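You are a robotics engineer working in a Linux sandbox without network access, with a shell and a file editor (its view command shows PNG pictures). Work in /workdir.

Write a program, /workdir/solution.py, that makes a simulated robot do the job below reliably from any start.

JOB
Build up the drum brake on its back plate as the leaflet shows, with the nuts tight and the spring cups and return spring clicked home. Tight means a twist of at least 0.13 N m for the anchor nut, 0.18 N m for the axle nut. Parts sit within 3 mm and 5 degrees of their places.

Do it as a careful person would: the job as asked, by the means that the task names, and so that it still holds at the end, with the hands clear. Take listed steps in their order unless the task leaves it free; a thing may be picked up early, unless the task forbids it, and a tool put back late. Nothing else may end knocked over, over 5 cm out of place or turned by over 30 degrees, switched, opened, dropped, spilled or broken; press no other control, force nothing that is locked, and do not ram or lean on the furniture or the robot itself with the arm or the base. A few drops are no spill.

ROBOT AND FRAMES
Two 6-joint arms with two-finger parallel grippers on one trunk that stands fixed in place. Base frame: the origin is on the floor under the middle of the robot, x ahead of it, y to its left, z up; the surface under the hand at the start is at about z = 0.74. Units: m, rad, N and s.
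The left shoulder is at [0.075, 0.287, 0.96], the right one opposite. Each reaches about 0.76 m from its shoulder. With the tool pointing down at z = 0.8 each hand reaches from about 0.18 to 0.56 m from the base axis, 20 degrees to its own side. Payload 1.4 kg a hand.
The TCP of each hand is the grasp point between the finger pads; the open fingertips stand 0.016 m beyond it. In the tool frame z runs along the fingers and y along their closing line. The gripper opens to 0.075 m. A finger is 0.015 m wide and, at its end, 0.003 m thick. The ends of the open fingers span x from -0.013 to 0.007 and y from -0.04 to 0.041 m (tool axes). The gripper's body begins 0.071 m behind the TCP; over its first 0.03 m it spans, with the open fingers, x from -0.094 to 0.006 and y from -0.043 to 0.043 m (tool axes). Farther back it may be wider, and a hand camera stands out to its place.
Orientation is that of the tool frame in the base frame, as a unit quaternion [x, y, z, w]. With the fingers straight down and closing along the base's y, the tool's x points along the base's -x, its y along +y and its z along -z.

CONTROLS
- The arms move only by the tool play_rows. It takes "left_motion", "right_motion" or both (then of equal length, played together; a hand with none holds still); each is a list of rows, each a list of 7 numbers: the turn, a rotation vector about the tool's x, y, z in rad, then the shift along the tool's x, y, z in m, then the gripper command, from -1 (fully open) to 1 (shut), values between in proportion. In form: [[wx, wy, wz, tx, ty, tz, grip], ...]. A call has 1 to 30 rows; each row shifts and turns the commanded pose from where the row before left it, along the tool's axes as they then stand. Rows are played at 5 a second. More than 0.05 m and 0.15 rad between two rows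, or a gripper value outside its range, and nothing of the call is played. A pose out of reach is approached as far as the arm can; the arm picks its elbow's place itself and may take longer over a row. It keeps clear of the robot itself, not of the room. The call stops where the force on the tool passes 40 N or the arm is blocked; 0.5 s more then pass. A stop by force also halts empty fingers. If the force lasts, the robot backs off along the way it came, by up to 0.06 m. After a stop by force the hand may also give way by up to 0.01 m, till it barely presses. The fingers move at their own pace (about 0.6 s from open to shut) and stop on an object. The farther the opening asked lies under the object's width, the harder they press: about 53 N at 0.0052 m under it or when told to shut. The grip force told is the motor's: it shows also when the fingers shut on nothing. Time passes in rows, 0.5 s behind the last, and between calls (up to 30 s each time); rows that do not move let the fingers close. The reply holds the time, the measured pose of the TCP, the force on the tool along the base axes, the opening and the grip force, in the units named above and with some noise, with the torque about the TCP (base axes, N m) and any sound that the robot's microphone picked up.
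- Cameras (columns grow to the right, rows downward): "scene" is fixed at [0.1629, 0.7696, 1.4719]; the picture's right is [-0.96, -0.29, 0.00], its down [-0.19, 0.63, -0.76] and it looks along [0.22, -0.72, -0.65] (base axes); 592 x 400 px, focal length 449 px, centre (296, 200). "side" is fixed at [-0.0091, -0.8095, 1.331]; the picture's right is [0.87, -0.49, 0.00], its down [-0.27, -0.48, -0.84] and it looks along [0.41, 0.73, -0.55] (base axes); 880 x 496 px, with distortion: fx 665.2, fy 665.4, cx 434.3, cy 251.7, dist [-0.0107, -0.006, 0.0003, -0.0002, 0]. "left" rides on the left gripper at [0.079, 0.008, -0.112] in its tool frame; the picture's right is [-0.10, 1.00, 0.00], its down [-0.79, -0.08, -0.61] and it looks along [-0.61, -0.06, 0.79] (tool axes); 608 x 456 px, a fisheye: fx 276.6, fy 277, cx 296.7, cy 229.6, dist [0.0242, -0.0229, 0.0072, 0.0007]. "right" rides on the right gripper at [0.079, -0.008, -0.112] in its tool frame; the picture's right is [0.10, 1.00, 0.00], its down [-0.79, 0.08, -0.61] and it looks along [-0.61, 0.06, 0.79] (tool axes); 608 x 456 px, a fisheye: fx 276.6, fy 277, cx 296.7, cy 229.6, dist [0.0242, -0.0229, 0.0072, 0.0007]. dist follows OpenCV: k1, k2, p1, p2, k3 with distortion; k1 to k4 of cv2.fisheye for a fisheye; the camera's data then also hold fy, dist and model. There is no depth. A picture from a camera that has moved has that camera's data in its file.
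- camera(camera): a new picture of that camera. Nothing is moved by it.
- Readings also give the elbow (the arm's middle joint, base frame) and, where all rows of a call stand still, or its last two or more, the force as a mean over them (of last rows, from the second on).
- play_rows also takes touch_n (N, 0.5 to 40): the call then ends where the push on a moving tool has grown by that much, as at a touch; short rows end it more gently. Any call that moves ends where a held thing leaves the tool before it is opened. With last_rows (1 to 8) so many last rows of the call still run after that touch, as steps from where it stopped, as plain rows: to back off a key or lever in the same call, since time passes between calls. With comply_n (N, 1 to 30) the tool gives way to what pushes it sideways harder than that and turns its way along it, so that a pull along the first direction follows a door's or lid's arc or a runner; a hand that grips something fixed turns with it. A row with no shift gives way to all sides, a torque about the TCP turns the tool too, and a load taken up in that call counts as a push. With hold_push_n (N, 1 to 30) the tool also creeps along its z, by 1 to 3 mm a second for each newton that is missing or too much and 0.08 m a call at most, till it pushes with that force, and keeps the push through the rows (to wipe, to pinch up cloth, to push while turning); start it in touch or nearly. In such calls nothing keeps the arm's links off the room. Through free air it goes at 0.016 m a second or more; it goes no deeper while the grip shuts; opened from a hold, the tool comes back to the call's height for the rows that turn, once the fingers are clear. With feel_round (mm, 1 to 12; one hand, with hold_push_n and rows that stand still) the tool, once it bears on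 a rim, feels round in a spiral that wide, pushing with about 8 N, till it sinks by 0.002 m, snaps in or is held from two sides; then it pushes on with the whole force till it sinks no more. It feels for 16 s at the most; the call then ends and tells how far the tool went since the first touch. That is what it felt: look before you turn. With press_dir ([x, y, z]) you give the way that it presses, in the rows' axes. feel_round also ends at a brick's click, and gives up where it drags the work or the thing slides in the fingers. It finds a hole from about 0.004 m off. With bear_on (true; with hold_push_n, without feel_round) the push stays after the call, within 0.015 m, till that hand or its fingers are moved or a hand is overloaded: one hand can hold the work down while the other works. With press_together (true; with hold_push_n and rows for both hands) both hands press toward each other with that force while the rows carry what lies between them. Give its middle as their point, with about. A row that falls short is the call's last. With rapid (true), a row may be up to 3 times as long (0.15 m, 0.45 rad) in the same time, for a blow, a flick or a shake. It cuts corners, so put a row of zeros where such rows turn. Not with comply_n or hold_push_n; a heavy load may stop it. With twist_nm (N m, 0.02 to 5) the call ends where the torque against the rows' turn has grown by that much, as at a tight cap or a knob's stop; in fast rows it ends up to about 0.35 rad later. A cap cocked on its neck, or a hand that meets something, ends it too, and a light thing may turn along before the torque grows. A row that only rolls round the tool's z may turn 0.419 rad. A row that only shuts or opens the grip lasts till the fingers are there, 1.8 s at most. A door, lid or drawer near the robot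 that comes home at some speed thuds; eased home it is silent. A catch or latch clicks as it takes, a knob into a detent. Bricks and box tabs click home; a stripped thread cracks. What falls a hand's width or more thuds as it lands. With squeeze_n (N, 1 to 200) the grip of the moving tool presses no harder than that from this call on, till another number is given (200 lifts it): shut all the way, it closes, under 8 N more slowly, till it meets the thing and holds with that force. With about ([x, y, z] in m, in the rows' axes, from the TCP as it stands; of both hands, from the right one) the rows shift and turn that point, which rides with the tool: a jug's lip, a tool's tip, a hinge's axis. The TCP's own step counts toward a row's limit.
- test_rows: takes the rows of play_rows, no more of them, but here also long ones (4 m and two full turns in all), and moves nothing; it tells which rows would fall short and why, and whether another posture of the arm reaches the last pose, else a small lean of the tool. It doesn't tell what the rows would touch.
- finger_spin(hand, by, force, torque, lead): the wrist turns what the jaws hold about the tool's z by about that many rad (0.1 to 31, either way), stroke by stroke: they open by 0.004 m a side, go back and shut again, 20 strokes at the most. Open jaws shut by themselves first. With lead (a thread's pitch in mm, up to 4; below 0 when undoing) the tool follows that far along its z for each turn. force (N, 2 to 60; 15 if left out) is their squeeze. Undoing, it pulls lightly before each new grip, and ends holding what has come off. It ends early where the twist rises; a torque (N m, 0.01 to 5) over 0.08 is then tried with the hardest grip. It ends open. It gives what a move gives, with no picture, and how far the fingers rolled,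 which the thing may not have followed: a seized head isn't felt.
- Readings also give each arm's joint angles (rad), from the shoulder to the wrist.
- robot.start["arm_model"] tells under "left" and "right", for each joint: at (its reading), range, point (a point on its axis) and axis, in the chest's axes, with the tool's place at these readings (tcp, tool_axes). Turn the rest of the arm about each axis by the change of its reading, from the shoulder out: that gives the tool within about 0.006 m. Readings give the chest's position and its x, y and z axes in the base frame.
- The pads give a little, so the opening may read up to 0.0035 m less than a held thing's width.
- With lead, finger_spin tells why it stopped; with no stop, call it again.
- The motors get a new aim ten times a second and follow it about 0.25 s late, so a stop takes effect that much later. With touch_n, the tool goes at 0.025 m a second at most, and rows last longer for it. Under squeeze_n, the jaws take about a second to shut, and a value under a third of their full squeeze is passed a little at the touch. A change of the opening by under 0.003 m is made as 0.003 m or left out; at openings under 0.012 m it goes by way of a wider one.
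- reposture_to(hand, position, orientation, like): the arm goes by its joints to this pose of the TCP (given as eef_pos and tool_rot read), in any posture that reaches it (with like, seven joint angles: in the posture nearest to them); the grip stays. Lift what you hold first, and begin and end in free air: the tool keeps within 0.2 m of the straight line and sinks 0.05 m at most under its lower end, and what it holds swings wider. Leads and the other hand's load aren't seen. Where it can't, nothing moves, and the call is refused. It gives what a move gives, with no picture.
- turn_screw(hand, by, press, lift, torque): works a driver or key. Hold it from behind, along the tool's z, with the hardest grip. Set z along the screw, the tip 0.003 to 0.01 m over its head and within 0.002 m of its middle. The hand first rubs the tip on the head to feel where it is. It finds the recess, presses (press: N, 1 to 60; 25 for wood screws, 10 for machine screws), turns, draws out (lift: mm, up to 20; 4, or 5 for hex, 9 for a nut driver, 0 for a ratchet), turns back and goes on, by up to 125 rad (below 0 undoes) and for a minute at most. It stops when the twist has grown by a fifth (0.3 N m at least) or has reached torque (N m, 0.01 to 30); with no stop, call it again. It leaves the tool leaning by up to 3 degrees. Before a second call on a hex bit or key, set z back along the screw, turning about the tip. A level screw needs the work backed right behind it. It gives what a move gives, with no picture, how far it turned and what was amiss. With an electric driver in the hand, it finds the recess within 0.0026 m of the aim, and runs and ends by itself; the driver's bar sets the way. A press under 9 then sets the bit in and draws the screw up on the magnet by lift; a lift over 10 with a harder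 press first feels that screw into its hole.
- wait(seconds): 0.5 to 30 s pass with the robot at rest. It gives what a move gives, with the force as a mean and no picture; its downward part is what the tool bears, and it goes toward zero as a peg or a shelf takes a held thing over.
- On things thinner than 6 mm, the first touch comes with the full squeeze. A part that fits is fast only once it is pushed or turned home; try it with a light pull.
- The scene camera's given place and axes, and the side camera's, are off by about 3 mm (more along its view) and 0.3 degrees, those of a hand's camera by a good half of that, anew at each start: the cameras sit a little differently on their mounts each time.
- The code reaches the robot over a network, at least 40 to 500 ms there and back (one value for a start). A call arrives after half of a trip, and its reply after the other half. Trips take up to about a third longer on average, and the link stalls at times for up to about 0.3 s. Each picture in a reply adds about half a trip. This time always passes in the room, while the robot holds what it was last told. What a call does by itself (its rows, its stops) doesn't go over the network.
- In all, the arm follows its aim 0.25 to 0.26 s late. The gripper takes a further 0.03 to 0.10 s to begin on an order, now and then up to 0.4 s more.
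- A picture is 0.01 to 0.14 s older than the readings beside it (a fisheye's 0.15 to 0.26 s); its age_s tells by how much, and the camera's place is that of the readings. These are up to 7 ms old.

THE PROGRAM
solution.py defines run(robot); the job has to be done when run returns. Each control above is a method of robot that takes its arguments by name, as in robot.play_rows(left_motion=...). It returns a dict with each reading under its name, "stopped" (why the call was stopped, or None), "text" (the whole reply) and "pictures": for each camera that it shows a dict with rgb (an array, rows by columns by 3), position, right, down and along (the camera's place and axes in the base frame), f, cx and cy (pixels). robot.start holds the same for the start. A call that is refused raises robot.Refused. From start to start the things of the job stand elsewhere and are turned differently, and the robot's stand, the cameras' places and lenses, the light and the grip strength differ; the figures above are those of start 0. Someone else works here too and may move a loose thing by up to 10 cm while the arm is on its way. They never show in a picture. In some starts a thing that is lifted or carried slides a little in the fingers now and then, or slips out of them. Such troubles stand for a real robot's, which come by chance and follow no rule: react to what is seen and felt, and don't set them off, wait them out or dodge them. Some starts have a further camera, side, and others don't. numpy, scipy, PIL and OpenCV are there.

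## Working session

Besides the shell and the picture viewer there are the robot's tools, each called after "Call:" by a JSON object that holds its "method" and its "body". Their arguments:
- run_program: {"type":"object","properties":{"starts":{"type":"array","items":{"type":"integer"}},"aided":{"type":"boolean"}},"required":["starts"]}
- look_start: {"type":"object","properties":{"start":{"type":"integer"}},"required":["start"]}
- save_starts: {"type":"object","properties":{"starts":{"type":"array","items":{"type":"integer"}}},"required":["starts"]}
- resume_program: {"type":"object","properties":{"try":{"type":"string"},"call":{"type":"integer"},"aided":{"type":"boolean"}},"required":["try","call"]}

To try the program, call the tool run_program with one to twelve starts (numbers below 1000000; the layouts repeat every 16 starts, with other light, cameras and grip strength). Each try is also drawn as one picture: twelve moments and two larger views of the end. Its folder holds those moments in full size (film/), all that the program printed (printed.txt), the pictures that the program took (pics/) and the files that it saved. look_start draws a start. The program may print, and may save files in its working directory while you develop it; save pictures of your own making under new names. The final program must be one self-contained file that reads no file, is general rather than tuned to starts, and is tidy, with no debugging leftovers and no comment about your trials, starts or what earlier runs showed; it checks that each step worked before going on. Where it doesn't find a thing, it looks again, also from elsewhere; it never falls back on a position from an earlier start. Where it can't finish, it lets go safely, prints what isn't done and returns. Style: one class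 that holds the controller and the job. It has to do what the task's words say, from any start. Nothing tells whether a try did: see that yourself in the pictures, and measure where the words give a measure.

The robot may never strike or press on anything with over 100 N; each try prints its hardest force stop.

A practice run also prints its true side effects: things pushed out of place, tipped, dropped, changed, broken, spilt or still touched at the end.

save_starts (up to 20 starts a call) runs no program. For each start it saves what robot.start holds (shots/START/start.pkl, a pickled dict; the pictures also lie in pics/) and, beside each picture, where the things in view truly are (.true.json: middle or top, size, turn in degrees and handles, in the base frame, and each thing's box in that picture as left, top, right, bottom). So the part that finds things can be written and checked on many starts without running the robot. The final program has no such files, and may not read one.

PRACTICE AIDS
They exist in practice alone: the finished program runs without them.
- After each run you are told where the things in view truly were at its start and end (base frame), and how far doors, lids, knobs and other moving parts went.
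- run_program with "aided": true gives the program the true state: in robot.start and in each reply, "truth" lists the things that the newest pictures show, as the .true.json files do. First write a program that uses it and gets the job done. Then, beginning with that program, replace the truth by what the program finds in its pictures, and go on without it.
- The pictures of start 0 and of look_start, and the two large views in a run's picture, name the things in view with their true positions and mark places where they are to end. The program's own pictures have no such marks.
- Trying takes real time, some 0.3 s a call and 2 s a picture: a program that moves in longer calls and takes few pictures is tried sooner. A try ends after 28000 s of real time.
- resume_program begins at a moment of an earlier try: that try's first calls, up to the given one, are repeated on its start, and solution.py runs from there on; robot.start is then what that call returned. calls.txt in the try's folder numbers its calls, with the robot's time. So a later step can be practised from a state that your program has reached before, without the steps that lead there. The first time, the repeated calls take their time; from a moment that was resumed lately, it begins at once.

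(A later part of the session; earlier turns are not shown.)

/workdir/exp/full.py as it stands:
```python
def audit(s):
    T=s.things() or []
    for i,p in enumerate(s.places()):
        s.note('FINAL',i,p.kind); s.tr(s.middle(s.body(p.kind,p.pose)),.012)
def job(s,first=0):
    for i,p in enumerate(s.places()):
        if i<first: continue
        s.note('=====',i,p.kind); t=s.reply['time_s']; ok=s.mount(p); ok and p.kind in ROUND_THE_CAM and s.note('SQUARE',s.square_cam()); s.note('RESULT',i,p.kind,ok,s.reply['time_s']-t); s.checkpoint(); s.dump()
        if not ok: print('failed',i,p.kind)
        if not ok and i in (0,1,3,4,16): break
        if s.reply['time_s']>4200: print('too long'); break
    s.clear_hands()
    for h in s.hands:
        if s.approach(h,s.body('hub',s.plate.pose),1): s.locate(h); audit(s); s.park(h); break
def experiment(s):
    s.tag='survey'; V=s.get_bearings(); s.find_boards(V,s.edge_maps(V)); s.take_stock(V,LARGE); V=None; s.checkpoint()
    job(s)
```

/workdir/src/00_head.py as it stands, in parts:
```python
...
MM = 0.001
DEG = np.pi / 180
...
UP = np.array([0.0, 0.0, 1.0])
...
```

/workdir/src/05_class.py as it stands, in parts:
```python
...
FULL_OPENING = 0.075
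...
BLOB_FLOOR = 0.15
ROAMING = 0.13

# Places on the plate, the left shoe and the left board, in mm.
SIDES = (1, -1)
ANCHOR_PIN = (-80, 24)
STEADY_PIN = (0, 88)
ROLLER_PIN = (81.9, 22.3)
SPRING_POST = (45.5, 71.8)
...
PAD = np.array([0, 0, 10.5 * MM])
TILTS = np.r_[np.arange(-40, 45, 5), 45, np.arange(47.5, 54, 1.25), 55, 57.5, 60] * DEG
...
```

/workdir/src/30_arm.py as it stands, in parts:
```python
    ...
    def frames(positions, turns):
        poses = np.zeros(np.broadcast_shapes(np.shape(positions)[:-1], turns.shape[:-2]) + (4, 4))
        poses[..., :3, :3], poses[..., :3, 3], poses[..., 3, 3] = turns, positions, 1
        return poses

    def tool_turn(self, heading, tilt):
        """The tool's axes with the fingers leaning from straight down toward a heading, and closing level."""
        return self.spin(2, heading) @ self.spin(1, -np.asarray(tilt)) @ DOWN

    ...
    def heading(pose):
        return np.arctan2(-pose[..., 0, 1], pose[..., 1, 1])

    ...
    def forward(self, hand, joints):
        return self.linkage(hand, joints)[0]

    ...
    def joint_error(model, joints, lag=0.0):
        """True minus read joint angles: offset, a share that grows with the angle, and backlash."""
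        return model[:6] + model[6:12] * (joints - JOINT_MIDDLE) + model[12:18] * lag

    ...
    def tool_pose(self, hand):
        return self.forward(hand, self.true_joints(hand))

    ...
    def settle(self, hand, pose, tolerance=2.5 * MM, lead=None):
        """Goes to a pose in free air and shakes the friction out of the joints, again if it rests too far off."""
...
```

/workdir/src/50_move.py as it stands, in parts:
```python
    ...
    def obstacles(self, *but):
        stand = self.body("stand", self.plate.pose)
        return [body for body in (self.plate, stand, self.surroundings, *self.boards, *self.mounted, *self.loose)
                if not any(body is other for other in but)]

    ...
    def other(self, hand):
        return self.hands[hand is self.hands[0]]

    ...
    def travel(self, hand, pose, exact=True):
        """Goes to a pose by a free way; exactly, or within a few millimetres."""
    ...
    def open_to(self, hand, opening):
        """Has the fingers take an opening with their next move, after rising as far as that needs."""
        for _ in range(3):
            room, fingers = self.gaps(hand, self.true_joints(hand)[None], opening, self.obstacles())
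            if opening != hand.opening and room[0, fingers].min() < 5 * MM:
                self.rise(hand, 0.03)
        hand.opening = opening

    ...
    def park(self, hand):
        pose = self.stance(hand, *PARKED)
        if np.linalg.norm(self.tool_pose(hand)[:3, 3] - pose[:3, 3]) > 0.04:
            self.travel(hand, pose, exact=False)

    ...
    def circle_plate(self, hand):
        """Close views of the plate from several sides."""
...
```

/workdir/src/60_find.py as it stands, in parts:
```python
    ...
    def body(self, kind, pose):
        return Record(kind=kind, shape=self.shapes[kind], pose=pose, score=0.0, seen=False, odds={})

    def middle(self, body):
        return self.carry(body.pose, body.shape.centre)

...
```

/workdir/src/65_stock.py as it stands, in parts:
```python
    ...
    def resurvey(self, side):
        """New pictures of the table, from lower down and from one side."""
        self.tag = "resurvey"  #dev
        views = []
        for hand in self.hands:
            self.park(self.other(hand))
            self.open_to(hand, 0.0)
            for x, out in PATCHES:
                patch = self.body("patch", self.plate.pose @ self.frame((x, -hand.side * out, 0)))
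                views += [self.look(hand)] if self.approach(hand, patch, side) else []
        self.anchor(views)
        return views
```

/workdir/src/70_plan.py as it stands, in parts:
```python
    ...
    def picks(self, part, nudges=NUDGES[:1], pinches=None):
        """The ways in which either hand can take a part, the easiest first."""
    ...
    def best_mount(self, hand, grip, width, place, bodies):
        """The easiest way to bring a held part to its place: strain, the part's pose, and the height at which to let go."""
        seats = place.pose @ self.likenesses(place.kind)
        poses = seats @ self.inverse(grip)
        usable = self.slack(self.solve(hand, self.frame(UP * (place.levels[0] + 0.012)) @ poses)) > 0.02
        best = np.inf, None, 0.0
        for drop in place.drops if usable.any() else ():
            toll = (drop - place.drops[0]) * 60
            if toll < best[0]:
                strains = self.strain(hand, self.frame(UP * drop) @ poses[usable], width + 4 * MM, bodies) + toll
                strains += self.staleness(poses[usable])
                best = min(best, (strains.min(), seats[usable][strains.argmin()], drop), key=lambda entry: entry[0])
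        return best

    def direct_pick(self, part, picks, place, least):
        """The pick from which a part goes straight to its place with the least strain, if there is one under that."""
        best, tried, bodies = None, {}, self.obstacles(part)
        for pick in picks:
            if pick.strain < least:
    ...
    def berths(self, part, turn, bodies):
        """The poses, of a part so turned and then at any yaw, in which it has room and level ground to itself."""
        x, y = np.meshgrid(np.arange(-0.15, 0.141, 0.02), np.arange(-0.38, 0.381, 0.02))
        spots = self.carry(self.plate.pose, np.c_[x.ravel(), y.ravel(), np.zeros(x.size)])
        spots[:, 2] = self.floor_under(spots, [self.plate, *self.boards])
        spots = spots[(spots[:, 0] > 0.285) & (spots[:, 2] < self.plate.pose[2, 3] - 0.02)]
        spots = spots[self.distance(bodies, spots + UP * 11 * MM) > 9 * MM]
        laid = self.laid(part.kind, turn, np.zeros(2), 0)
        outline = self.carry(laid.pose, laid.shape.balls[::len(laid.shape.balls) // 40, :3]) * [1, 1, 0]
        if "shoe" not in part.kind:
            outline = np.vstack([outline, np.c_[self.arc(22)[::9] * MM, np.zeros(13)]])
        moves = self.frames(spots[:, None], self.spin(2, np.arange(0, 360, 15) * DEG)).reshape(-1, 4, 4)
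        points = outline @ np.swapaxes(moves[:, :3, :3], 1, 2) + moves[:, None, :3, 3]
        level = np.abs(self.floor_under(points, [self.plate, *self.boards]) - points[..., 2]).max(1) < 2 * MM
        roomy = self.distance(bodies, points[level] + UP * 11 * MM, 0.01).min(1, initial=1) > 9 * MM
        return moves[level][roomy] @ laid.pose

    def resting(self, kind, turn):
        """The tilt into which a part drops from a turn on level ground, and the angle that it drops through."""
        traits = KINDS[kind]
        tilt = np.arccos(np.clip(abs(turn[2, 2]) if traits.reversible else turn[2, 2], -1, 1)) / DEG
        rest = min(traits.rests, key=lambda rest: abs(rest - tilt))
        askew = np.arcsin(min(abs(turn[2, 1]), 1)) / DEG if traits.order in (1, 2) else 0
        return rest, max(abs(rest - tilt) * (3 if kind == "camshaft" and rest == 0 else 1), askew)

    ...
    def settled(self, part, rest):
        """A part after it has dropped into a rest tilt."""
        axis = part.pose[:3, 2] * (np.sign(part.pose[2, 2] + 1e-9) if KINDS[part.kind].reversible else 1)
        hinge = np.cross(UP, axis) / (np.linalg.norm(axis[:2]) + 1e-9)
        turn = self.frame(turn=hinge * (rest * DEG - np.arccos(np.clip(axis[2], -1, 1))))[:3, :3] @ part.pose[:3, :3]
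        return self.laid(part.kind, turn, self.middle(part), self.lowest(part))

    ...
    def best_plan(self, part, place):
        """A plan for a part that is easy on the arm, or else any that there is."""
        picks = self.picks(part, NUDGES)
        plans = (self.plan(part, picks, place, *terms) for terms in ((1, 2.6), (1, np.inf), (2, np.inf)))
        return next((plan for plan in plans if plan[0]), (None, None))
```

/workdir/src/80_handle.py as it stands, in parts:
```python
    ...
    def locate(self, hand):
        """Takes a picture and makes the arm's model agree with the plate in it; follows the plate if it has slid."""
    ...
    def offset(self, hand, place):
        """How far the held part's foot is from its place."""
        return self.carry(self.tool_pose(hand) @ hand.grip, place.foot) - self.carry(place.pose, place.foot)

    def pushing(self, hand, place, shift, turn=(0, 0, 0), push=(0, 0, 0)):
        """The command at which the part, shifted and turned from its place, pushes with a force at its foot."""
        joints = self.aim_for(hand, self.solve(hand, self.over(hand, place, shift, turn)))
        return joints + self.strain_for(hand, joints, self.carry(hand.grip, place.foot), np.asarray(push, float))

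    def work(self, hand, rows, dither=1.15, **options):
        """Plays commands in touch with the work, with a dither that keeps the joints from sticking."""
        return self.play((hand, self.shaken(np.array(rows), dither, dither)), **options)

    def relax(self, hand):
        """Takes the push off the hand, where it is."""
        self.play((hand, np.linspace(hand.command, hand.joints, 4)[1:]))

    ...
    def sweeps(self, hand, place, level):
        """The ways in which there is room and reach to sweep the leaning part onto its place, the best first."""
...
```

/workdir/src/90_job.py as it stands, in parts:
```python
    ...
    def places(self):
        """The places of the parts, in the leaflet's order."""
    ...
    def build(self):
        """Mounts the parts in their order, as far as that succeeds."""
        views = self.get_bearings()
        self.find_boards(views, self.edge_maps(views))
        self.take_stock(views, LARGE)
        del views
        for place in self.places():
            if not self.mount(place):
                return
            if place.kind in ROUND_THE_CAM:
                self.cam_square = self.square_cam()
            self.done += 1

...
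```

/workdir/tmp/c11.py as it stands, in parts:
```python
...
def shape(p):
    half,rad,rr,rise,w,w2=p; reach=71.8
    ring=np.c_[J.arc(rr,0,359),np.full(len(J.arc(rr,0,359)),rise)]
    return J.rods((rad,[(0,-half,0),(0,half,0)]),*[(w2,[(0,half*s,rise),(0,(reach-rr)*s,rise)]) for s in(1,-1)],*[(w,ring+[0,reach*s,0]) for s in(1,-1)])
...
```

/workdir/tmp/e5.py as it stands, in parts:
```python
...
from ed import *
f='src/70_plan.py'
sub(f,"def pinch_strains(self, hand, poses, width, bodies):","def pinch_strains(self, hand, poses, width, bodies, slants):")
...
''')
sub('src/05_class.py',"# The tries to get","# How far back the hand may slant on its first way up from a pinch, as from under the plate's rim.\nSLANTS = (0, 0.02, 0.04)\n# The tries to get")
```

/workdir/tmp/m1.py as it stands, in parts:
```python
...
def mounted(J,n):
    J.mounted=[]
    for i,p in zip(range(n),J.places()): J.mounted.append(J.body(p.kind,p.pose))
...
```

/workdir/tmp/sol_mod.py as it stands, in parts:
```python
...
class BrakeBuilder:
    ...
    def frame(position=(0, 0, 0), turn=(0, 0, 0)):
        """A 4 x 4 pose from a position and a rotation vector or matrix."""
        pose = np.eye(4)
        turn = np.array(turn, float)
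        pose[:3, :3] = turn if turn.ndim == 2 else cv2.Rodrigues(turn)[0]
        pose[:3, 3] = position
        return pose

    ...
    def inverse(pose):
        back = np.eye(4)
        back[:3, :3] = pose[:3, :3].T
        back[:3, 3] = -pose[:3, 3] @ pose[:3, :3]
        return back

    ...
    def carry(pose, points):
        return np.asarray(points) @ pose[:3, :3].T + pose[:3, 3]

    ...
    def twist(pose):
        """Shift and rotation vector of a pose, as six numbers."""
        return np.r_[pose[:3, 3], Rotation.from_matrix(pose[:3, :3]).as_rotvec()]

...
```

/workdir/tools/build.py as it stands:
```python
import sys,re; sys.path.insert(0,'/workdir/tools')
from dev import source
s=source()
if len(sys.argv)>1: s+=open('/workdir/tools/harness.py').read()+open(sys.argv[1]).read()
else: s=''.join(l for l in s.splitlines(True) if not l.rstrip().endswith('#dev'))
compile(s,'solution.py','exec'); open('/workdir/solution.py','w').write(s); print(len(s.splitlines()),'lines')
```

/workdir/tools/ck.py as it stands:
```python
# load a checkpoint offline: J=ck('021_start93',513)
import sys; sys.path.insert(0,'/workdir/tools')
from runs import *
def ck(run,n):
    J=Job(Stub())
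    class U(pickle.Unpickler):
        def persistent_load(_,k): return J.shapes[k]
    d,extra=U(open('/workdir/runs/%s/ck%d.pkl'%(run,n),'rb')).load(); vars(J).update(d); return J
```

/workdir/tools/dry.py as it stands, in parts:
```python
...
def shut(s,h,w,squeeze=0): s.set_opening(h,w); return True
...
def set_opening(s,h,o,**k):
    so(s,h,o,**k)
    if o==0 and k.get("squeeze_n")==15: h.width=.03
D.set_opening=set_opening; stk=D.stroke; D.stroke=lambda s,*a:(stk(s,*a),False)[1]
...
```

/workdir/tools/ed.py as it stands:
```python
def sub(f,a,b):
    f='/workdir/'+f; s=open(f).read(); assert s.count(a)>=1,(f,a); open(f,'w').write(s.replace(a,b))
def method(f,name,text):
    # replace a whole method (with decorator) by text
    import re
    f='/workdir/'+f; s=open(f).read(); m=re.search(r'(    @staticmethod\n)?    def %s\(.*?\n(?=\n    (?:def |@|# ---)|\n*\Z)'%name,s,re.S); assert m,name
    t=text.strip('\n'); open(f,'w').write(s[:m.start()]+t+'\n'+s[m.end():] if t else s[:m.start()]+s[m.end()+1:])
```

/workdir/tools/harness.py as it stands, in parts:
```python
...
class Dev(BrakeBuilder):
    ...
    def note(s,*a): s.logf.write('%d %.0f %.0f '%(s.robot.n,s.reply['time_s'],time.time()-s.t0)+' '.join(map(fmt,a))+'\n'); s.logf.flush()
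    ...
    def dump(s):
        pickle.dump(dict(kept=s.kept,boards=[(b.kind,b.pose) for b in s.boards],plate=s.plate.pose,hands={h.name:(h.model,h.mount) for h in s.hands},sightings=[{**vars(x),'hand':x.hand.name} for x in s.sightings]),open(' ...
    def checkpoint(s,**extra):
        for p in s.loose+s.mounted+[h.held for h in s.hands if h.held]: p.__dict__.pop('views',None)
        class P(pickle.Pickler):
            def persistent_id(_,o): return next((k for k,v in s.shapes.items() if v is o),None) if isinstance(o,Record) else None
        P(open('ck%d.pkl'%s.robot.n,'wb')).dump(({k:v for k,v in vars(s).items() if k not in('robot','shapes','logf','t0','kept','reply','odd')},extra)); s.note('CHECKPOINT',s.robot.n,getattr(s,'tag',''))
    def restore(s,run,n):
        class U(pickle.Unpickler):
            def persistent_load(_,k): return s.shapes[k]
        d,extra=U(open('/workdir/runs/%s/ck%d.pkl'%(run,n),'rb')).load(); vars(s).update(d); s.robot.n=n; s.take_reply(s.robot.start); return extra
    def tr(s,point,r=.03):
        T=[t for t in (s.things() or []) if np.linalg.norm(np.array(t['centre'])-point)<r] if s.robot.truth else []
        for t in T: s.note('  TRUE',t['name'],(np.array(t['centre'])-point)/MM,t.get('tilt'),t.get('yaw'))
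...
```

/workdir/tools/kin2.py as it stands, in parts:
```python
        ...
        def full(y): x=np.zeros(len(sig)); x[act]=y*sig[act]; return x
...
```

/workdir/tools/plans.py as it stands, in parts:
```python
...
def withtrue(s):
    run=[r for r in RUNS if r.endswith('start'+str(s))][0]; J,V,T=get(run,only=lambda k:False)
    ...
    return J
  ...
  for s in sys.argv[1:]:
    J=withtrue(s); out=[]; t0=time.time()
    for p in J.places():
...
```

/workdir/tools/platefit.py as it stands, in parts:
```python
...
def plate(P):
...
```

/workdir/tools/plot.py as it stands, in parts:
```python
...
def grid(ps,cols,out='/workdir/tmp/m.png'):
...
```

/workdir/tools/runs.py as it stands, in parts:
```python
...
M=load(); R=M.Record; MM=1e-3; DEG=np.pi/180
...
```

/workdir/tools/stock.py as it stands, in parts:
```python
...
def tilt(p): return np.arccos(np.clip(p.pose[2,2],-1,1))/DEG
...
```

```bash
cd /workdir && cat > tmp/e1.py <<'E'
import sys; sys.path.insert(0,'/workdir/tools')
from ed import *
sub('src/05_class.py','ROAMING = 0.13\n','''ROAMING = 0.13

# A plate that stands farther off than this is slid nearer, by the longest of these pulls that there is room for.
FAR_OFF = 0.53
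PULLS = (0.038, 0.03, 0.022)
SPINDLE_GRIP = np.array([0, 0, 36 * MM])
''')
sub('src/70_plan.py','spots = self.carry(self.plate.pose, np.c_[x.ravel()','spots = self.carry(self.surroundings.pose, np.c_[x.ravel()')
sub('src/65_stock.py','self.body("patch", self.plate.pose @','self.body("patch", self.surroundings.pose @')
sub('src/90_job.py','''        del views
''','''        del views
        self.draw_near()
''')
sub('exp/full.py','V=None; s.checkpoint()','V=None; s.checkpoint(); s.draw_near(); s.checkpoint(); s.dump()')
sub('tools/dry.py','h.width=.03','h.width=.0235 if "axle" in s.site.kind else .0165')
open('/workdir/src/86_plate.py','w').write('''
    # ------------------------------------------------------------------ bringing the plate within easy reach

    def spindle_grip(self, hand):
        """The easiest tool pose in which a hand has its open fingers round the plate's spindle: strain, hand and pose."""
        headings, tilts = (grid.ravel() for grid in np.meshgrid(np.arange(-40, 41, 10) * DEG, TILTS))
        turns = self.tool_turn(headings, tilts)
        poses = self.frames(self.carry(self.plate.pose, SPINDLE_GRIP) - turns @ PAD, turns)
        strains = self.strain(hand, poses, FULL_OPENING, self.obstacles())
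        return strains.min(), hand, poses[strains.argmin()]

    def drag(self, hand, pull):
        """Draws the gripped plate toward the robot step by step, a little harder whenever it hasn't followed."""
        place, force, drawn = Record(pose=self.plate.pose, foot=SPINDLE_GRIP), 2.0, 0.0
        hand.grip = self.inverse(self.tool_pose(hand)) @ place.pose
        while drawn < pull - 3 * MM and force < 22:
            ran = self.work(hand, [self.pushing(hand, place, -X * min(drawn + 5 * MM, pull), push=-X * force)] * 6, 0.8)
            before, drawn = drawn, -self.offset(hand, place)[0]
            force += np.inf if not ran else 0.8 * (drawn < before + 2 * MM)
            self.note("drag", force, self.offset(hand, place) / MM, self.twist(self.tool_pose(hand) @ hand.grip @ self.inverse(place.pose))[3:] / DEG)  #dev
        self.relax(hand)
        self.plate.pose = self.frame(self.offset(hand, place) * [1, 1, 0]) @ place.pose

    def relocate_plate(self):
        """Finds the plate's new place from close views of both hands."""
        self.sightings = []
        for hand in self.hands:
            self.circle_plate(hand)
            self.park(hand)
        cameras = [self.forward(s.hand, s.joints + self.joint_error(s.hand.model, s.joints, s.lag)) @ s.hand.mount for s in self.sightings]
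        gaps = [self.twist(self.inverse(self.plate.pose) @ camera @ self.inverse(s.camera)) for camera, s in zip(cameras, self.sightings)]
        if gaps:
            x, y, _, _, _, yaw = np.median(gaps, axis=0)
            self.note("relocated", *[gap * [1e3, 1e3, 1e3, 57, 57, 57] for gap in gaps])  #dev
            self.plate.pose = self.plate.pose @ self.frame((x, y, 0), UP * yaw)

    def draw_near(self):
        """Slides a plate that stands far off a few centimetres nearer, as far as its rim stays clear of the loose parts."""
        centre = self.plate.pose[:3, 3]
        points = np.vstack([centre + X] + [self.carry(part.pose, part.shape.balls[:, :3]) for part in self.loose if part.score > 0.2])
        clearances = [np.linalg.norm((points - centre + X * pull)[:, :2], axis=1).min() for pull in (0, *PULLS)]
        pulls = [pull for pull, clearance in zip(PULLS, clearances[1:]) if clearance >= min(clearances[0], 0.135)]
        strain, hand, pose = min(map(self.spindle_grip, self.hands), key=lambda grip: grip[0])
        self.note("draw near", centre, np.array(clearances), strain, hand.name, self.tilt(pose) / DEG, self.heading(pose) / DEG)  #dev
        if centre[0] < FAR_OFF or not pulls or np.isinf(strain):
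            return
        self.park(self.other(hand))
        self.open_to(hand, FULL_OPENING)
        self.travel(hand, pose)
        self.locate(hand)
        self.settle(hand, pose)
        if self.shut(hand, 20 * MM):
            self.drag(hand, pulls[0])
        self.set_opening(hand, FULL_OPENING)
        self.park(hand)
        self.relocate_plate()
        self.note("plate now", self.twist(self.plate.pose))  #dev
''')
E
python tmp/e1.py; cat > tmp/d1.py <<'E'
import sys; sys.path.insert(0,'/workdir/tools')
from ck import *
import glob,re
for run in sys.argv[1:]:
    n=min(int(re.search(r'ck(\d+)',f).group(1)) for f in glob.glob('/workdir/runs/%s/ck*.pkl'%run))
    J=ck(run,n); c=J.plate.pose[:3,3]
    print(run,n,c.round(3))
    for p in J.loose:
        d=J.middle(p)-c
        if np.hypot(*d[:2])<.21: print('  ',p.kind,(d*1e3).round(),round(p.score,2))
    pts=np.vstack([J.carry(p.pose,p.shape.balls[:,:3]) for p in J.loose if p.score>.2])
    print([round(np.linalg.norm((pts-c+M.X*q)[:,:2],axis=1).min(),3) for q in (0,*M.PULLS)])
    for h in J.hands:
        s,_,pose=J.spindle_grip(h); print(h.name,s,J.tilt(pose)/DEG,J.heading(pose)/DEG)
E
export OMP_NUM_THREADS=1 OPENBLAS_NUM_THREADS=1; python tmp/d1.py 021_start84 021_start90 021_start93 021_start94
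```

```text
021_start84 61 [ 0.606 -0.075  0.791]
   steady spring [  26. -200.  -31.] 0.51
   cup [-157.  -85.  -45.] 0.64
   steady spring [ 25. 201. -31.] 0.53
   roller [ -45. -199.  -32.] 0.8
[np.float64(0.169), np.float64(0.136), np.float64(0.143), np.float64(0.15)]
left 0.18673047264024892 45.0 -40.0
right 0.06099878600772399 29.999999999999996 20.0
021_start90 56 [ 0.556 -0.076  0.791]
   cup [-174.  -18.  -45.] 0.64
   steady spring [  21. -194.  -31.] 0.58
   steady spring [ 11. 198. -31.] 0.53
   anchor bush [-149.   45.  -41.] 0.66
   roller [ -38. -193.  -32.] 0.75
   anchor nut [-184.   56.  -45.] 0.71
[np.float64(0.148), np.float64(0.112), np.float64(0.119), np.float64(0.127)]
left 0.13716057752237462 40.0 -40.0
right 0.015482328809026532 20.0 20.0
021_start93 49 [ 0.555 -0.025  0.791]
   cup [-171.    1.  -45.] 0.59
   steady spring [ 25. 200. -31.] 0.54
   steady spring [  26. -201.  -31.] 0.51
   axle nut [  92. -148.  -39.] 0.43
   cam bush [-140.  110.  -40.] 0.45
   cup [112.  27.   5.] 0.08
[np.float64(0.16), np.float64(0.124), np.float64(0.132), np.float64(0.14)]
left 0.0952998081858101 35.0 -29.999999999999996
right 0.03428945150754628 25.000000000000004 29.999999999999996
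021_start94 55 [ 0.556 -0.075  0.792]
   steady spring [ 25. 200. -31.] 0.49
   cup [-161.  -77.  -45.] 0.62
   roller [ -70. -184.  -32.] 0.83
   axle nut [  69. -165.  -43.] 0.25
[np.float64(0.166), np.float64(0.136), np.float64(0.143), np.float64(0.15)]
left 0.09522976141644969 35.0 -40.0
right 0.015426476590595211 20.0 20.0
```

```bash
cd /workdir && python - <<'E'
import sys; sys.path.insert(0,'/workdir/tools')
from ed import *
sub('tools/plans.py',"J=withtrue(s); out=[]; t0=time.time()","J=withtrue(s); out=[]; t0=time.time(); J.surroundings.pose=J.plate.pose.copy(); J.plate.pose=J.frame(-M.X*float(os.environ.get('PULL',0))*1e-3)@J.plate.pose")
E
export OMP_NUM_THREADS=1 OPENBLAS_NUM_THREADS=1; (PULL=38 python tools/plans.py 36 45 > tmp/p_a.txt 2>&1; PULL=22 python tools/plans.py 26 >> tmp/p_a.txt 2>&1) & (PULL=0 python tools/plans.py 36 45 26 > tmp/p_b.txt 2>&1); wait; cat tmp/p_b.txt; echo; cat tmp/p_a.txt
```

```text
L4 [ 0.61 -0.08] 38s cam bush(t0) l t10 s0.0/1.4 via1; camshaft(t0) rX t48 s0.2/1.5; roller(t0) l t58 s0.8/2.0 via1; roller(t0) r t58 s0.8/2.1; return spring(t0) rX t40 s1.7/2.3
L13 [ 0.56 -0.03] 99s cam bush(t180) rX t-40 s0.9/1.2 via1; camshaft(t0) l t10 s0.0/1.1 via1; roller(t0) r t49 s0.7/2.6; roller(t0) l t51 s2.8/2.2 via1; axle nut(t90) r t30 s2.3/0.8 via1
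L10 [ 0.56 -0.07] 47s cam bush(t0) rX t58 s0.5/1.3; camshaft(t0) l t45 s0.2/0.4 via1; roller(t0) r t58 s0.8/2.1; roller(t0) l t35 s0.6/1.6 via1; return spring(t13) l t10 s0.5/0.9 via1

L4 [ 0.57 -0.08] 26s roller(t0) l t58 s1.1/2.2; roller(t0) r t58 s0.8/1.7
L13 [ 0.52 -0.03] 37s cam bush(t180) rX t-40 s0.9/1.1 via1; camshaft(t0) rX t60 s0.5/0.9; roller(t0) r t52 s0.7/1.7; roller(t0) l t51 s2.8/1.4 via1; return spring(t0) rX t50 s0.5/1.4; axle nut(t90) NONE[0]
L10 [ 0.53 -0.07] 49s camshaft(t0) l t45 s0.2/0.3 via1; roller(t0) r t45 s0.8/1.7; roller(t0) l t35 s0.6/1.4 via1; return spring(t13) l t10 s0.5/0.6 via1
```

```bash
cd /workdir && for f in runs/02[01]_start*/log.txt runs/019_start*/log.txt; do s=$(echo $f | sed 's/.*start\([0-9]*\).*/\1/'); L=$((s%16)); case $L in 4|10|13|14|5|7|8|9|11) echo "== $f L$L"; sed -n '/===== 6 /,/RESULT 7 /p' $f | grep -E "plan roller|PUT|RESULT|lowered|LOST|NOT SEATED|SQUARE|turn cam" | cut -d' ' -f4- | sed 's/lowered \[[^ ]* [^ ]* \([^]]*\)\] /z\1\//; s/plan roller //; s/RESULT/\nR/' | tr '\n' ' ' | cut -c1-700; echo;; esac; done
```

```text
== runs/020_start68/log.txt L4
None False None False None False None False ('left', 2.1, 60) False z-0.68/8 PUT True  R 6 roller True 260 ('right', 0.84, 58) False z12.18/8 z0.57/8 PUT True NOT SEATED ('right', 1.48, 58) False z3.18/2 PUT True NOT SEATED ('right', 2.82, 58) False ('right', 3.36, 60) False z0.55/8 PUT True NOT SEATED ('right', 4.48, 50) False ('right', 5.07, 50) False ('right', 4.59, 60) False z-7.59/8 z-14.57/8 z3.47/8 PUT True NOT SEATED ('right', 4.58, 60) True  R 7 roller False 1095 

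== runs/020_start69/log.txt L5
('left', 0.69, 52) False z0.11/0.5 z-0.15/0 PUT True  R 6 roller True 103 ('right', 3.2, 50) True ('right', 0.86, 45) False z0.66/8 PUT True  R 7 roller True 173 

== runs/020_start71/log.txt L7
('right', 0.54, 10) False z2.78/2 PUT True  R 6 roller True 73.7 ('left', 0.7, 48) False z0.50/2 PUT True  R 7 roller True 94.1 

== runs/020_start72/log.txt L8
('left', 0.83, 45) False z16.73/6 z7.32/6 PUT True  R 6 roller True 131 ('right', 0.73, -20) False z2.13/4 PUT True  R 7 roller True 497 

== runs/020_start73/log.txt L9

== runs/020_start77/log.txt L13
('right', 0.68, 45) False z1.50/8 PUT True  R 6 roller True 102 ('left', 3.2, 52) True ('right', 0.63, 40) False z1.33/2 PUT True NOT SEATED ('right', 0.71, 40) False z0.52/2 PUT True NOT SEATED ('right', 0.95, 48) False z0.10/2 PUT True NOT SEATED ('right', 0.97, 40) False z7.94/2 z-0.74/2 PUT True NOT SEATED ('right', 1.35, 60) False z1.90/0.5 z1.69/0 PUT True NOT SEATED  R 7 roller False 617 

== runs/020_start78/log.txt L14

== runs/021_start84/log.txt L4
('right', 1.78, 48) False z9.53/8 PUT True NOT SEATED ('left', 0.9, 58) True ('right', 1.01, 48) False z14.01/8 z12.52/8 z12.33/8 z1.45/8 z8.53/8 PUT True NOT SEATED ('left', 2.09, 58) False z1.22/2 z1.63/2 z9.00/2 z6.92/2 z-16.65/2 z4.85/2 PUT True turn cam right 1.24 30.7 52.5 4 SQUARE False  R 6 roller True 903  R 7 roller False 334 

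== runs/021_start87/log.txt L7
('left', 0.7, 52) False z-0.03/0.5 z0.08/0 PUT True SQUARE True  R 6 roller True 105 ('right', 0.54, 20) False z1.31/2 PUT True SQUARE True  R 7 roller True 93.4 

== runs/021_start88/log.txt L8
('left', 1.28, 48) False z0.06/0.5 z-0.37/0 PUT True SQUARE True  R 6 roller True 124 ('right', 0.85, -20) False z6.14/6 z1.22/6 z8.20/6 z-0.65/6 PUT True turn cam right 0.0551 37.9 25 9 turn cam right 0.334 40.5 40 9 SQUARE False  R 7 roller True 658 

== runs/021_start89/log.txt L9
('left', 0.35, 35) False z0.36/0.5 z-0.11/0 PUT True SQUARE True  R 6 roller True 108 ('right', 0.46, 30) True ('right', 0.74, 52) True ('left', 0.63, 40) False z6.21/8 PUT True SQUARE True  R 7 roller True 320 

== runs/021_start90/log.txt L10
('right', 0.6, 40) False z6.20/2 z-0.11/2 PUT True  s.note('=====',i,p.kind); t=s.reply['time_s']; ok=s.mount(p); ok and p.kind in ROUND_THE_CAM and s.note('SQUARE',s.square_cam()); s.note(' R',i,p.kind,ok,s.reply['time_s']-t); s.checkpoint(); s.dump() 

== runs/021_start91/log.txt L11
('left', 0.55, 30) False z13.47/8 z11.72/8 z-1.68/8 PUT True turn cam left 0.076 45.9 30 9 SQUARE True  R 6 roller True 218 ('left', 0.59, 35) False z4.45/8 PUT True turn cam left 0.0852 45.9 30 9 SQUARE True  R 7 roller True 156 

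== runs/021_start93/log.txt L13
('right', 0.72, 52) False z14.74/8 z14.99/8 z11.24/8 z11.61/8 z15.32/8 z15.09/8 z15.19/8 z15.04/8 PUT False ('left', 1.14, 58) False ('left', 2.13, 58) False z-0.67/0.5 z-0.94/0 PUT True SQUARE True  R 6 roller True 401 None False  R 7 roller False 349 

== runs/021_start94/log.txt L14
('left', 0.88, 58) False z-0.09/0.5 z-0.78/0 PUT True turn cam right 0.37 37.9 57.5 9 turn cam right 1.32 33.1 55 9 turn cam left 0.415 45.9 55 9 SQUARE True  R 6 roller True 301 ('left', 0.55, 30) True ('right', 0.68, 52) False z-0.40/8 PUT True turn cam right 0.363 37.9 52.5 9 turn cam left 1.51 40.5 57.5 4 turn cam right 1.73 30.7 50 6 turn cam left 2.24 40.5 57.5 4 turn cam right 2.55 30.7 52.5 6 SQUARE False  R 7 roller True 443 

== runs/019_start52/log.txt L4

== runs/019_start53/log.txt L5

== runs/019_start57/log.txt L9

== runs/019_start58/log.txt L10

== runs/019_start59/log.txt L11

== runs/019_start61/log.txt L13

== runs/019_start62/log.txt L14
```

```bash
cd /workdir && python - <<'E'
import sys; sys.path.insert(0,'/workdir/tools')
from ed import *
sub('src/70_plan.py','toll = (drop - place.drops[0]) * 60','toll = 3.2 * ((drop - place.drops[0]) / place.levels[-1]) ** 2')
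E
cat > tmp/pr.py <<'E'
import sys; sys.path.insert(0,'/workdir/tools')
from plans import *
def final(J,part,p):
    pick,stage=J.best_plan(part,p); txt=''
    while pick and stage is not None and len(txt)<30:
        txt+='%s%.0f>'%(pick.hand.name[0],J.tilt(pick.pose)/DEG); loose=J.loose
        b=J.body(part.kind,stage); b=J.settled(b,J.resting(b.kind,stage[:3,:3])[0]); J.loose=[x for x in loose if x is not part]+[b]; part=b; pick,stage=J.best_plan(part,p)
    J.loose=[x for x in J.loose if x is not part]
    if not pick: return txt+'NONE'
    s,seat,drop=J.best_mount(pick.hand,pick.grip,pick.width,p,J.obstacles()); tool=seat@J.inverse(pick.grip)
    pick.hand.grip=pick.grip; pick.hand.width=pick.width; q=M.Record(**vars(p)); q.pose=seat
    return txt+'%s t%.0f h%.0f d%.0f s%.1f+%.1f w%d'%(pick.hand.name[0],J.tilt(tool)/DEG,J.heading(tool)/DEG,drop*1e3,pick.strain,s,len(J.sweeps(pick.hand,q,p.levels[0])))
for a in sys.argv[1:]:
    s,pull=(a.split(':')+[0])[:2]
    J=withtrue(s); out=[]; J.surroundings.pose=J.plate.pose.copy(); J.plate.pose=J.frame(-M.X*float(pull)*1e-3)@J.plate.pose
    for p in J.places():
        part=max([b for b in J.loose if b.kind==p.kind],key=lambda b:.2*abs(b.pose[2,2])-.3*np.linalg.norm(J.middle(b)-p.pose[:3,3]))
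        if any(o in p.kind for o in os.environ.get('ONLY','roller').split(',')): out.append(p.kind[:6]+' '+final(J,part,p))
        J.loose=[b for b in J.loose if b is not part]; J.mounted.append(J.body(p.kind,p.pose))
    print('L%d'%(int(s)%16),J.plate.pose[:2,3].round(2),'; '.join(out),flush=True)
E
export OMP_NUM_THREADS=1 OPENBLAS_NUM_THREADS=1; (python tmp/pr.py 36 36:38 45 45:38 26 26:22 32 33 > tmp/p_a.txt 2>&1) & (python tmp/pr.py 34 35 37 22 39 40 41 27 44 31 > tmp/p_b.txt 2>&1); wait; cat tmp/p_a.txt tmp/p_b.txt
```

```text
L4 [ 0.61 -0.08] roller l t60 h-45 d6 s2.0+2.0 w2; roller r t58 h60 d4 s0.8+1.6 w2
L4 [ 0.57 -0.08] roller l t57 h-60 d4 s1.1+1.5 w2; roller r t58 h75 d0 s0.8+0.8 w2
L13 [ 0.56 -0.03] roller r t49 h60 d6 s1.1+2.2 w0; roller l51>r t54 h60 d4 s0.9+1.6 w3
L13 [ 0.52 -0.03] roller r t48 h75 d4 s0.7+1.6 w2; roller l51>r t45 h75 d0 s0.6+0.8 w2
L10 [ 0.56 -0.07] roller r t55 h75 d6 s1.4+1.4 w2; roller l35>r t53 h75 d0 s0.7+0.8 w2
L10 [ 0.53 -0.07] roller r t45 h75 d2 s0.8+1.3 w2; roller l35>r t45 h75 d0 s0.6+0.8 w2
L0 [ 0.41 -0.03] roller r t20 h90 d2 s0.3+0.1 w2; roller l48>r t25 h90 d2 s0.4+0.2 w4
L1 [ 0.46 -0.03] roller l t35 h-90 d2 s0.6+0.3 w2; roller r t-15 h-75 d2 s0.4+0.5 w2
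L2 [ 0.46 -0.03] roller l t30 h-75 d0 s0.5+0.4 w2; roller r t25 h90 d2 s0.4+0.2 w2
L3 [ 0.46 -0.08] roller r t25 h90 d2 s0.4+0.2 w2; roller r t35 h90 d2 s0.5+0.3 w3
L5 [ 0.51 -0.07] roller l t49 h-75 d0 s0.7+0.4 w2; roller r t49 h87 d0 s0.8+0.5 w2
L6 [ 0.46 -0.07] roller r t25 h90 d2 s0.4+0.2 w2; roller l t40 h-75 d4 s0.6+0.9 w2
L7 [ 0.51 -0.08] roller l t50 h-75 d0 s0.7+0.5 w2; roller r t-28 h-90 d2 s0.3+0.7 w2
L8 [ 0.51 -0.08] roller l t48 h-75 d0 s0.8+0.5 w2; roller r t70 h90 d4 s0.6+1.1 w3
L9 [0.51 0.03] roller l t35 h-75 d0 s0.5+0.4 w2; roller r30>l t55 h-90 d6 s0.6+1.7 w2
L11 [0.51 0.07] roller l t40 h-87 d2 s0.6+0.4 w2; roller l t35 h-75 d4 s0.5+0.8 w2
L12 [ 0.46 -0.08] roller r t30 h90 d2 s0.5+0.3 w2; roller l45>r t70 h90 d2 s0.3+0.7 w3
Traceback (most recent call last):
  File "/workdir/tmp/pr.py", line 15, in <module>
    J=withtrue(s); out=[]; J.surroundings.pose=J.plate.pose.copy(); J.plate.pose=J.frame(-M.X*float(pull)*1e-3)@J.plate.pose
  File "/workdir/tools/plans.py", line 6, in withtrue
    for kind,pose,odds in pickle.load(open('tmp/pipe/%s.true'%run,'rb')): b=J.body(kind,pose@J.likenesses(kind)[-1] if pose[2,2]<-.9 and M.KINDS[kind].reversible else pose); b.odds=odds; b.seen=True; J.loose.append(b)
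                                      ~~~~^^^^^^^^^^^^^^^^^^^^^^^^^^^^^
FileNotFoundError: [Errno 2] No such file or directory: 'tmp/pipe/016_start31.true'
```

```bash
cd /workdir && cat > tmp/q4.py <<'E'
import sys; sys.path.insert(0,'/workdir/tools')
from plans import *
for pull in (0,12,22,30,38):
    J=withtrue('45'); J.surroundings.pose=J.plate.pose.copy(); J.plate.pose=J.frame(-M.X*float(pull)*1e-3)@J.plate.pose
    nut=[b for b in J.loose if b.kind=='axle nut'][0]
    if not pull: print(nut.pose.round(3),J.middle(nut)-J.plate.pose[:3,3],[(b.pose[:3,3]-J.plate.pose[:3,3]).round(3) for b in J.boards])
    J.loose=[nut]
    for upto in (0,18):
        J.mounted=[]
        for p in list(J.places())[:upto]: J.mounted.append(J.body(p.kind,p.pose))
        J.mounted=[]
        for i,p in enumerate(J.places()):
            if i<upto: J.mounted.append(J.body(p.kind,p.pose))
        P=J.picks(nut,M.NUDGES)
        print(pull,upto,len(P),[(p.hand.name[0],round(J.tilt(p.pose)/DEG),round(J.heading(p.pose)/DEG),round(p.width*1e3),round(p.strain,1)) for p in P[:5]])
E
export OMP_NUM_THREADS=1 OPENBLAS_NUM_THREADS=1; python tmp/q4.py
```

```text
[[ 0.001 -0.976  0.216  0.644]
 [-0.     0.216  0.976 -0.181]
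 [-1.    -0.001 -0.     0.753]
 [ 0.     0.     0.     1.   ]] [ 0.09  -0.149 -0.038] [array([-0.   ,  0.28 , -0.038]), array([-0.   , -0.281, -0.038])]
0 0 12 [('r', 35, -12, 13, np.float64(1.5)), ('r', 30, -12, 13, np.float64(1.7)), ('r', 40, -12, 13, np.float64(1.8)), ('r', 52, -12, 13, np.float64(2.2)), ('r', 50, -12, 13, np.float64(2.3))]
0 18 1 [('r', 30, -12, 13, np.float64(2.3))]
12 0 8 [('r', 35, -12, 13, np.float64(1.5)), ('r', 30, -12, 13, np.float64(1.7)), ('r', 40, -12, 13, np.float64(2.0)), ('r', 51, -12, 13, np.float64(2.7)), ('r', 55, -12, 13, np.float64(2.8))]
12 18 2 [('r', 35, -12, 13, np.float64(2.2)), ('r', 30, -12, 13, np.float64(2.4))]
22 0 5 [('r', 35, -12, 13, np.float64(1.5)), ('r', 30, -12, 13, np.float64(1.7)), ('r', 40, -12, 13, np.float64(2.1)), ('r', 58, -12, 13, np.float64(3.8)), ('r', 55, -12, 13, np.float64(4.2))]
22 18 0 []
30 0 3 [('r', 35, -12, 13, np.float64(1.5)), ('r', 30, -12, 13, np.float64(1.7)), ('r', 40, -12, 13, np.float64(2.1))]
30 18 0 []
38 0 3 [('r', 35, -12, 13, np.float64(1.5)), ('r', 30, -12, 13, np.float64(1.7)), ('r', 40, -12, 13, np.float64(2.1))]
38 18 0 []
```

```bash
cd /workdir && cat > tmp/q4.py <<'E'
import sys; sys.path.insert(0,'/workdir/tools')
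from plans import *
for pull in ((-37,9),(-33,19),(-27,27),(-20,10)):
    J=withtrue('45'); J.surroundings.pose=J.plate.pose.copy(); J.plate.pose=J.frame(np.r_[pull,0]*1e-3)@J.plate.pose
    nut=[b for b in J.loose if b.kind=='axle nut'][0]
    J.loose=[nut]
    for upto in (18,):
        J.mounted=[]
        for i,p in enumerate(J.places()):
            if i<upto: J.mounted.append(J.body(p.kind,p.pose))
        P=J.picks(nut,M.NUDGES)
        print(pull,upto,len(P),[(p.hand.name[0],round(J.tilt(p.pose)/DEG),round(J.heading(p.pose)/DEG),round(p.width*1e3),round(float(p.strain),1)) for p in P[:5]])
E
sed -i 's/s,pull=(a.split(.:.)+\[0\])\[:2\]/s,pull,py=(a.split(":")+[0,0])[:3]/; s/J.frame(-M.X\*float(pull)\*1e-3)/J.frame(np.array([-float(pull),float(py),0])*1e-3)/' tmp/pr.py
export OMP_NUM_THREADS=1 OPENBLAS_NUM_THREADS=1; python tmp/q4.py & python tmp/pr.py 36:33:19 45:33:19 26:20:-15 26:27:-27; wait
```

```text
(-37, 9) 18 3 [('r', 35, -12, 13, 1.8), ('r', 40, -12, 13, 1.9), ('r', 30, -12, 13, 2.0)]
(-33, 19) 18 7 [('r', 35, -12, 13, 1.6), ('r', 40, -12, 13, 1.6), ('r', 45, -12, 13, 1.7), ('r', 30, -12, 13, 1.8), ('r', 49, -12, 13, 1.8)]
(-27, 27) 18 10 [('r', 35, -12, 13, 1.5), ('r', 40, -12, 13, 1.6), ('r', 45, -12, 13, 1.7), ('r', 48, -12, 13, 1.7), ('r', 30, -12, 13, 1.7)]
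(-20, 10) 18 4 [('r', 35, -12, 13, 1.6), ('r', 30, -12, 13, 1.8), ('r', 40, -12, 13, 2.0), ('r', 45, -12, 13, 2.2)]
L4 [ 0.57 -0.06] roller l t55 h-60 d4 s1.4+1.2 w2; roller r t58 h75 d0 s0.8+1.0 w2
L13 [ 0.52 -0.01] roller r t53 h75 d6 s0.7+1.7 w2; roller l51>r t48 h75 d0 s0.7+0.7 w2
L10 [ 0.54 -0.09] roller r t45 h75 d4 s0.6+1.6 w2; roller l35>r t45 h75 d0 s0.6+0.8 w2
L10 [ 0.53 -0.1 ] roller r t45 h75 d4 s0.6+1.5 w2; roller l35>r t40 h75 d0 s0.6+0.7 w2
```

```bash
cd /workdir && python - <<'E'
import sys; sys.path.insert(0,'/workdir/tools')
from ed import *
sub('src/70_plan.py','''key=lambda entry: entry[0])
        return best

    def direct_pick''','''key=lambda entry: entry[0])
        strain, seat, drop = best
        holder, seated = Record(**{**vars(hand), "grip": grip, "width": width}), Record(**{**vars(place), "pose": seat})
        cramped = seat is not None and place.lean and not self.sweeps(holder, seated, place.levels[0])
        return strain + 1.5 * bool(cramped), seat, drop

    def direct_pick''')
sub('src/05_class.py','''# A plate that stands farther off than this is slid nearer, by the longest of these pulls that there is room for.
FAR_OFF = 0.53
''','''# A plate that stands far off is slid toward a handy spot, by the longest of the pulls that there is room for.
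FAR_OFF = 0.53
HANDY_SPOT = np.array([0.45, 0, 0])
''')
method('src/86_plate.py','drag','''
    def drag(self, hand, way, pull):
        """Draws the gripped plate along a way step by step, a little harder whenever it hasn't followed."""
        place, force, drawn, ran = Record(pose=self.plate.pose, foot=SPINDLE_GRIP), 2.0, 0.0, True
        hand.grip = self.inverse(self.tool_pose(hand)) @ place.pose
        while ran and drawn < pull - 3 * MM and force < 22:
            ran = self.work(hand, [self.pushing(hand, place, way * min(drawn + 5 * MM, pull), push=way * force)] * 6, 0.8)
            before, drawn = drawn, self.offset(hand, place) @ way
            force += 0.8 * (drawn < before + 2 * MM)
            self.note("drag", force, self.offset(hand, place) / MM, self.twist(self.tool_pose(hand) @ hand.grip @ self.inverse(place.pose))[3:] / DEG)  #dev
        self.relax(hand)
        self.plate.pose = self.frame(self.offset(hand, place) * [1, 1, 0]) @ place.pose
''')
sub('src/86_plate.py','''        centre = self.plate.pose[:3, 3]
''','''        centre = self.plate.pose[:3, 3] * [1, 1, 0]
        way = (HANDY_SPOT - centre) / np.linalg.norm(HANDY_SPOT - centre)
''')
sub('src/86_plate.py','points - centre + X * pull','points - centre - way * pull')
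sub('src/86_plate.py','0.135)','0.128)')
sub('src/86_plate.py','self.drag(hand, pulls[0])','self.drag(hand, way, pulls[0])')
E
cat > exp/pull.py <<'E'
def experiment(s):
    s.restore('021_start84',61); s.draw_near(); s.checkpoint(); s.tr(s.plate.pose[:3,3],.05)
E
python tools/build.py exp/pull.py; export OMP_NUM_THREADS=1 OPENBLAS_NUM_THREADS=1; python tmp/pr.py 45 26
```

```text
2778 lines
L13 [ 0.56 -0.03] roller r t49 h60 d6 s1.1+3.7 w0; roller l51>r t54 h60 d4 s0.9+1.6 w3
L10 [ 0.56 -0.07] roller r t55 h75 d6 s1.4+1.4 w2; roller l35>r t53 h75 d0 s0.7+0.8 w2
```

Call:
{"method": "resume_program", "body": {"try": "021_start84", "call": 61, "aided": true}}

```text
start 84: the program ran to its end; ended at 304 s after 43 calls; force stops 0; side effects: none; picture: runs/022_start84/film.png
truly, at the start (base frame, m): anchor bush middle [0.415, 0.129, 0.75], turned -57.0 degrees; left trailer brakeshoe middle [0.664, 0.263, 0.769], turned -90.0 degrees; cam roller middle [0.675, 0.132, 0.759], turned -53.0 degrees; blue steady spring middle [0.63, 0.125, 0.759], turned -90.0 degrees; anchor bush middle [0.45, -0.264, 0.762], turned -2.0 degrees; right trailer brakeshoe middle [0.665, -0.413, 0.769], turned -90.0 degrees; cam roller middle [0.56, -0.274, 0.759], turned 68.0 degrees; blue steady spring middle [0.63, -0.275, 0.759], turned -90.0 degrees; flanged cam bush middle [0.537, 0.369, 0.75], turned -179.0 degrees; brake camshaft middle [0.424, 0.211, 0.765], turned 180.0 degrees; anchor link middle [0.522, 0.143, 0.762], turned -90.0 degrees; alloy hub middle [0.462, -0.431, 0.778], turned -136.0 degrees; black axle washer middle [0.495, -0.29, 0.762], turned -90.0 degrees; spring cup middle [0.726, 0.154, 0.756], turned 157.0 degrees; anchor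 nut middle [0.415, 0.252, 0.745], turned -91.0 degrees; spring cup middle [0.449, -0.16, 0.744], turned -22.0 degrees
truly, at the end (base frame, m): anchor bush middle [0.415, 0.129, 0.75], turned -57.0 degrees; left trailer brakeshoe middle [0.664, 0.263, 0.769], turned -90.0 degrees; cam roller middle [0.675, 0.132, 0.759], turned -53.0 degrees; blue steady spring middle [0.63, 0.125, 0.759], turned -90.0 degrees; anchor bush middle [0.45, -0.264, 0.762], turned -2.0 degrees; right trailer brakeshoe middle [0.665, -0.413, 0.769], turned -90.0 degrees; cam roller middle [0.56, -0.274, 0.759], turned 68.0 degrees; blue steady spring middle [0.63, -0.275, 0.759], turned -90.0 degrees; flanged cam bush middle [0.537, 0.369, 0.75], turned -179.0 degrees; brake camshaft middle [0.424, 0.211, 0.765], turned 180.0 degrees; anchor link middle [0.522, 0.143, 0.762], turned -90.0 degrees; alloy hub middle [0.462, -0.431, 0.778], turned -136.0 degrees; black axle washer middle [0.495, -0.29, 0.762], turned -90.0 degrees; spring cup middle [0.726, 0.154, 0.756], turned 157.0 degrees; anchor nut middle [0.415, 0.252, 0.745], turned -91.0 degrees; spring cup middle [0.449, -0.16, 0.744], turned -22.0 degrees
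```

```bash
cd /workdir; grep -v " sight \| settle " runs/022_start84/log.txt | cut -c1-400
```

```text
61 156 0 draw near [0.606 -0.0753 0] [0.1687 0.1495 0.153 0.1568] 0.061 right 30 20
61 156 0 route right 5 3
67 177 11 located 0.41 [-0.0789 -0.1332 -0.0102]
73 196 20 shut right 20 33.7 54.9
74 197 21 route right 3 3
75 203 23 route left 5 3
79 214 30 route left 5 3
82 224 36 route left 5 3
86 238 44 route left 5 3
87 243 46 route right 5 3
92 261 55 route right 5 3
96 275 62 route right 5 3
101 293 71 route right 5 3
103 299 76 route right 5 3
104 304 78 relocated [-2.71 0.07 -2.78 0.39 0.31 -0.03] [-0.17 -0.38 0.03 -0.02 0.07 0.16] [-0.15 -0.49 -1.08 -0.21 0.13 0.13] [0.28 -0.81 -0.04 0.06 0.09 0.05] [0.19 -1.02 0.81 -0.21 -0.05 -0.06] [0.10 -0.07 -0.42 0.10 -0.08 -0.08] [0.03 0.53 -0.30 0.04 -0.20 0.01]
104 304 78 plate now [0.61 -0.08 0.79 0.00 0.00 -0.00]
104 304 78 CHECKPOINT 104 survey
104 304 78 end 304 2.67
```

```bash
cd /workdir && python - <<'E'
import sys; sys.path.insert(0,'/workdir/tools')
from ed import *
sub('src/05_class.py','SPINDLE_GRIP = np.array([0, 0, 36 * MM])','SPINDLE_GRIP = np.array([0, 0, 20 * MM])\nSPINDLE_WIDTH = 33.3 * MM')
sub('src/86_plate.py','self.shut(hand, 20 * MM)','self.shut(hand, SPINDLE_WIDTH)')
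E
python tools/build.py exp/pull.py
```

```text
2779 lines
```

Call:
{"method": "resume_program", "body": {"try": "021_start84", "call": 61, "aided": true}}

```text
start 84: the program ran to its end; ended at 338 s after 62 calls; force stops 0; side effects: none; picture: runs/023_start84/film.png
truly, at the start (base frame, m): anchor bush middle [0.415, 0.129, 0.75], turned -57.0 degrees; left trailer brakeshoe middle [0.664, 0.263, 0.769], turned -90.0 degrees; cam roller middle [0.675, 0.132, 0.759], turned -53.0 degrees; blue steady spring middle [0.63, 0.125, 0.759], turned -90.0 degrees; anchor bush middle [0.45, -0.264, 0.762], turned -2.0 degrees; right trailer brakeshoe middle [0.665, -0.413, 0.769], turned -90.0 degrees; cam roller middle [0.56, -0.274, 0.759], turned 68.0 degrees; blue steady spring middle [0.63, -0.275, 0.759], turned -90.0 degrees; flanged cam bush middle [0.537, 0.369, 0.75], turned -179.0 degrees; brake camshaft middle [0.424, 0.211, 0.765], turned 180.0 degrees; anchor link middle [0.522, 0.143, 0.762], turned -90.0 degrees; alloy hub middle [0.462, -0.431, 0.778], turned -136.0 degrees; black axle washer middle [0.495, -0.29, 0.762], turned -90.0 degrees; spring cup middle [0.726, 0.154, 0.756], turned 157.0 degrees; anchor nut middle [0.415, 0.252, 0.745], turned -91.0 degrees; spring cup middle [0.449, -0.16, 0.744], turned -22.0 degrees
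truly, at the end (base frame, m): anchor bush middle [0.415, 0.129, 0.75], turned -57.0 degrees; left trailer brakeshoe middle [0.664, 0.263, 0.769], turned -90.0 degrees; cam roller middle [0.675, 0.132, 0.759], turned -53.0 degrees; blue steady spring middle [0.63, 0.125, 0.759], turned -90.0 degrees; anchor bush middle [0.45, -0.264, 0.762], turned -2.0 degrees; right trailer brakeshoe middle [0.665, -0.413, 0.769], turned -90.0 degrees; cam roller middle [0.56, -0.274, 0.759], turned 68.0 degrees; blue steady spring middle [0.63, -0.275, 0.759], turned -90.0 degrees; flanged cam bush middle [0.537, 0.369, 0.75], turned -179.0 degrees; brake camshaft middle [0.424, 0.211, 0.765], turned 180.0 degrees; anchor link middle [0.522, 0.143, 0.762], turned -90.0 degrees; alloy hub middle [0.462, -0.431, 0.778], turned -136.0 degrees; black axle washer middle [0.495, -0.29, 0.762], turned -90.0 degrees; spring cup middle [0.726, 0.154, 0.756], turned 157.0 degrees; anchor nut middle [0.415, 0.252, 0.745], turned -91.0 degrees; spring cup middle [0.449, -0.16, 0.744], turned -22.0 degrees
```

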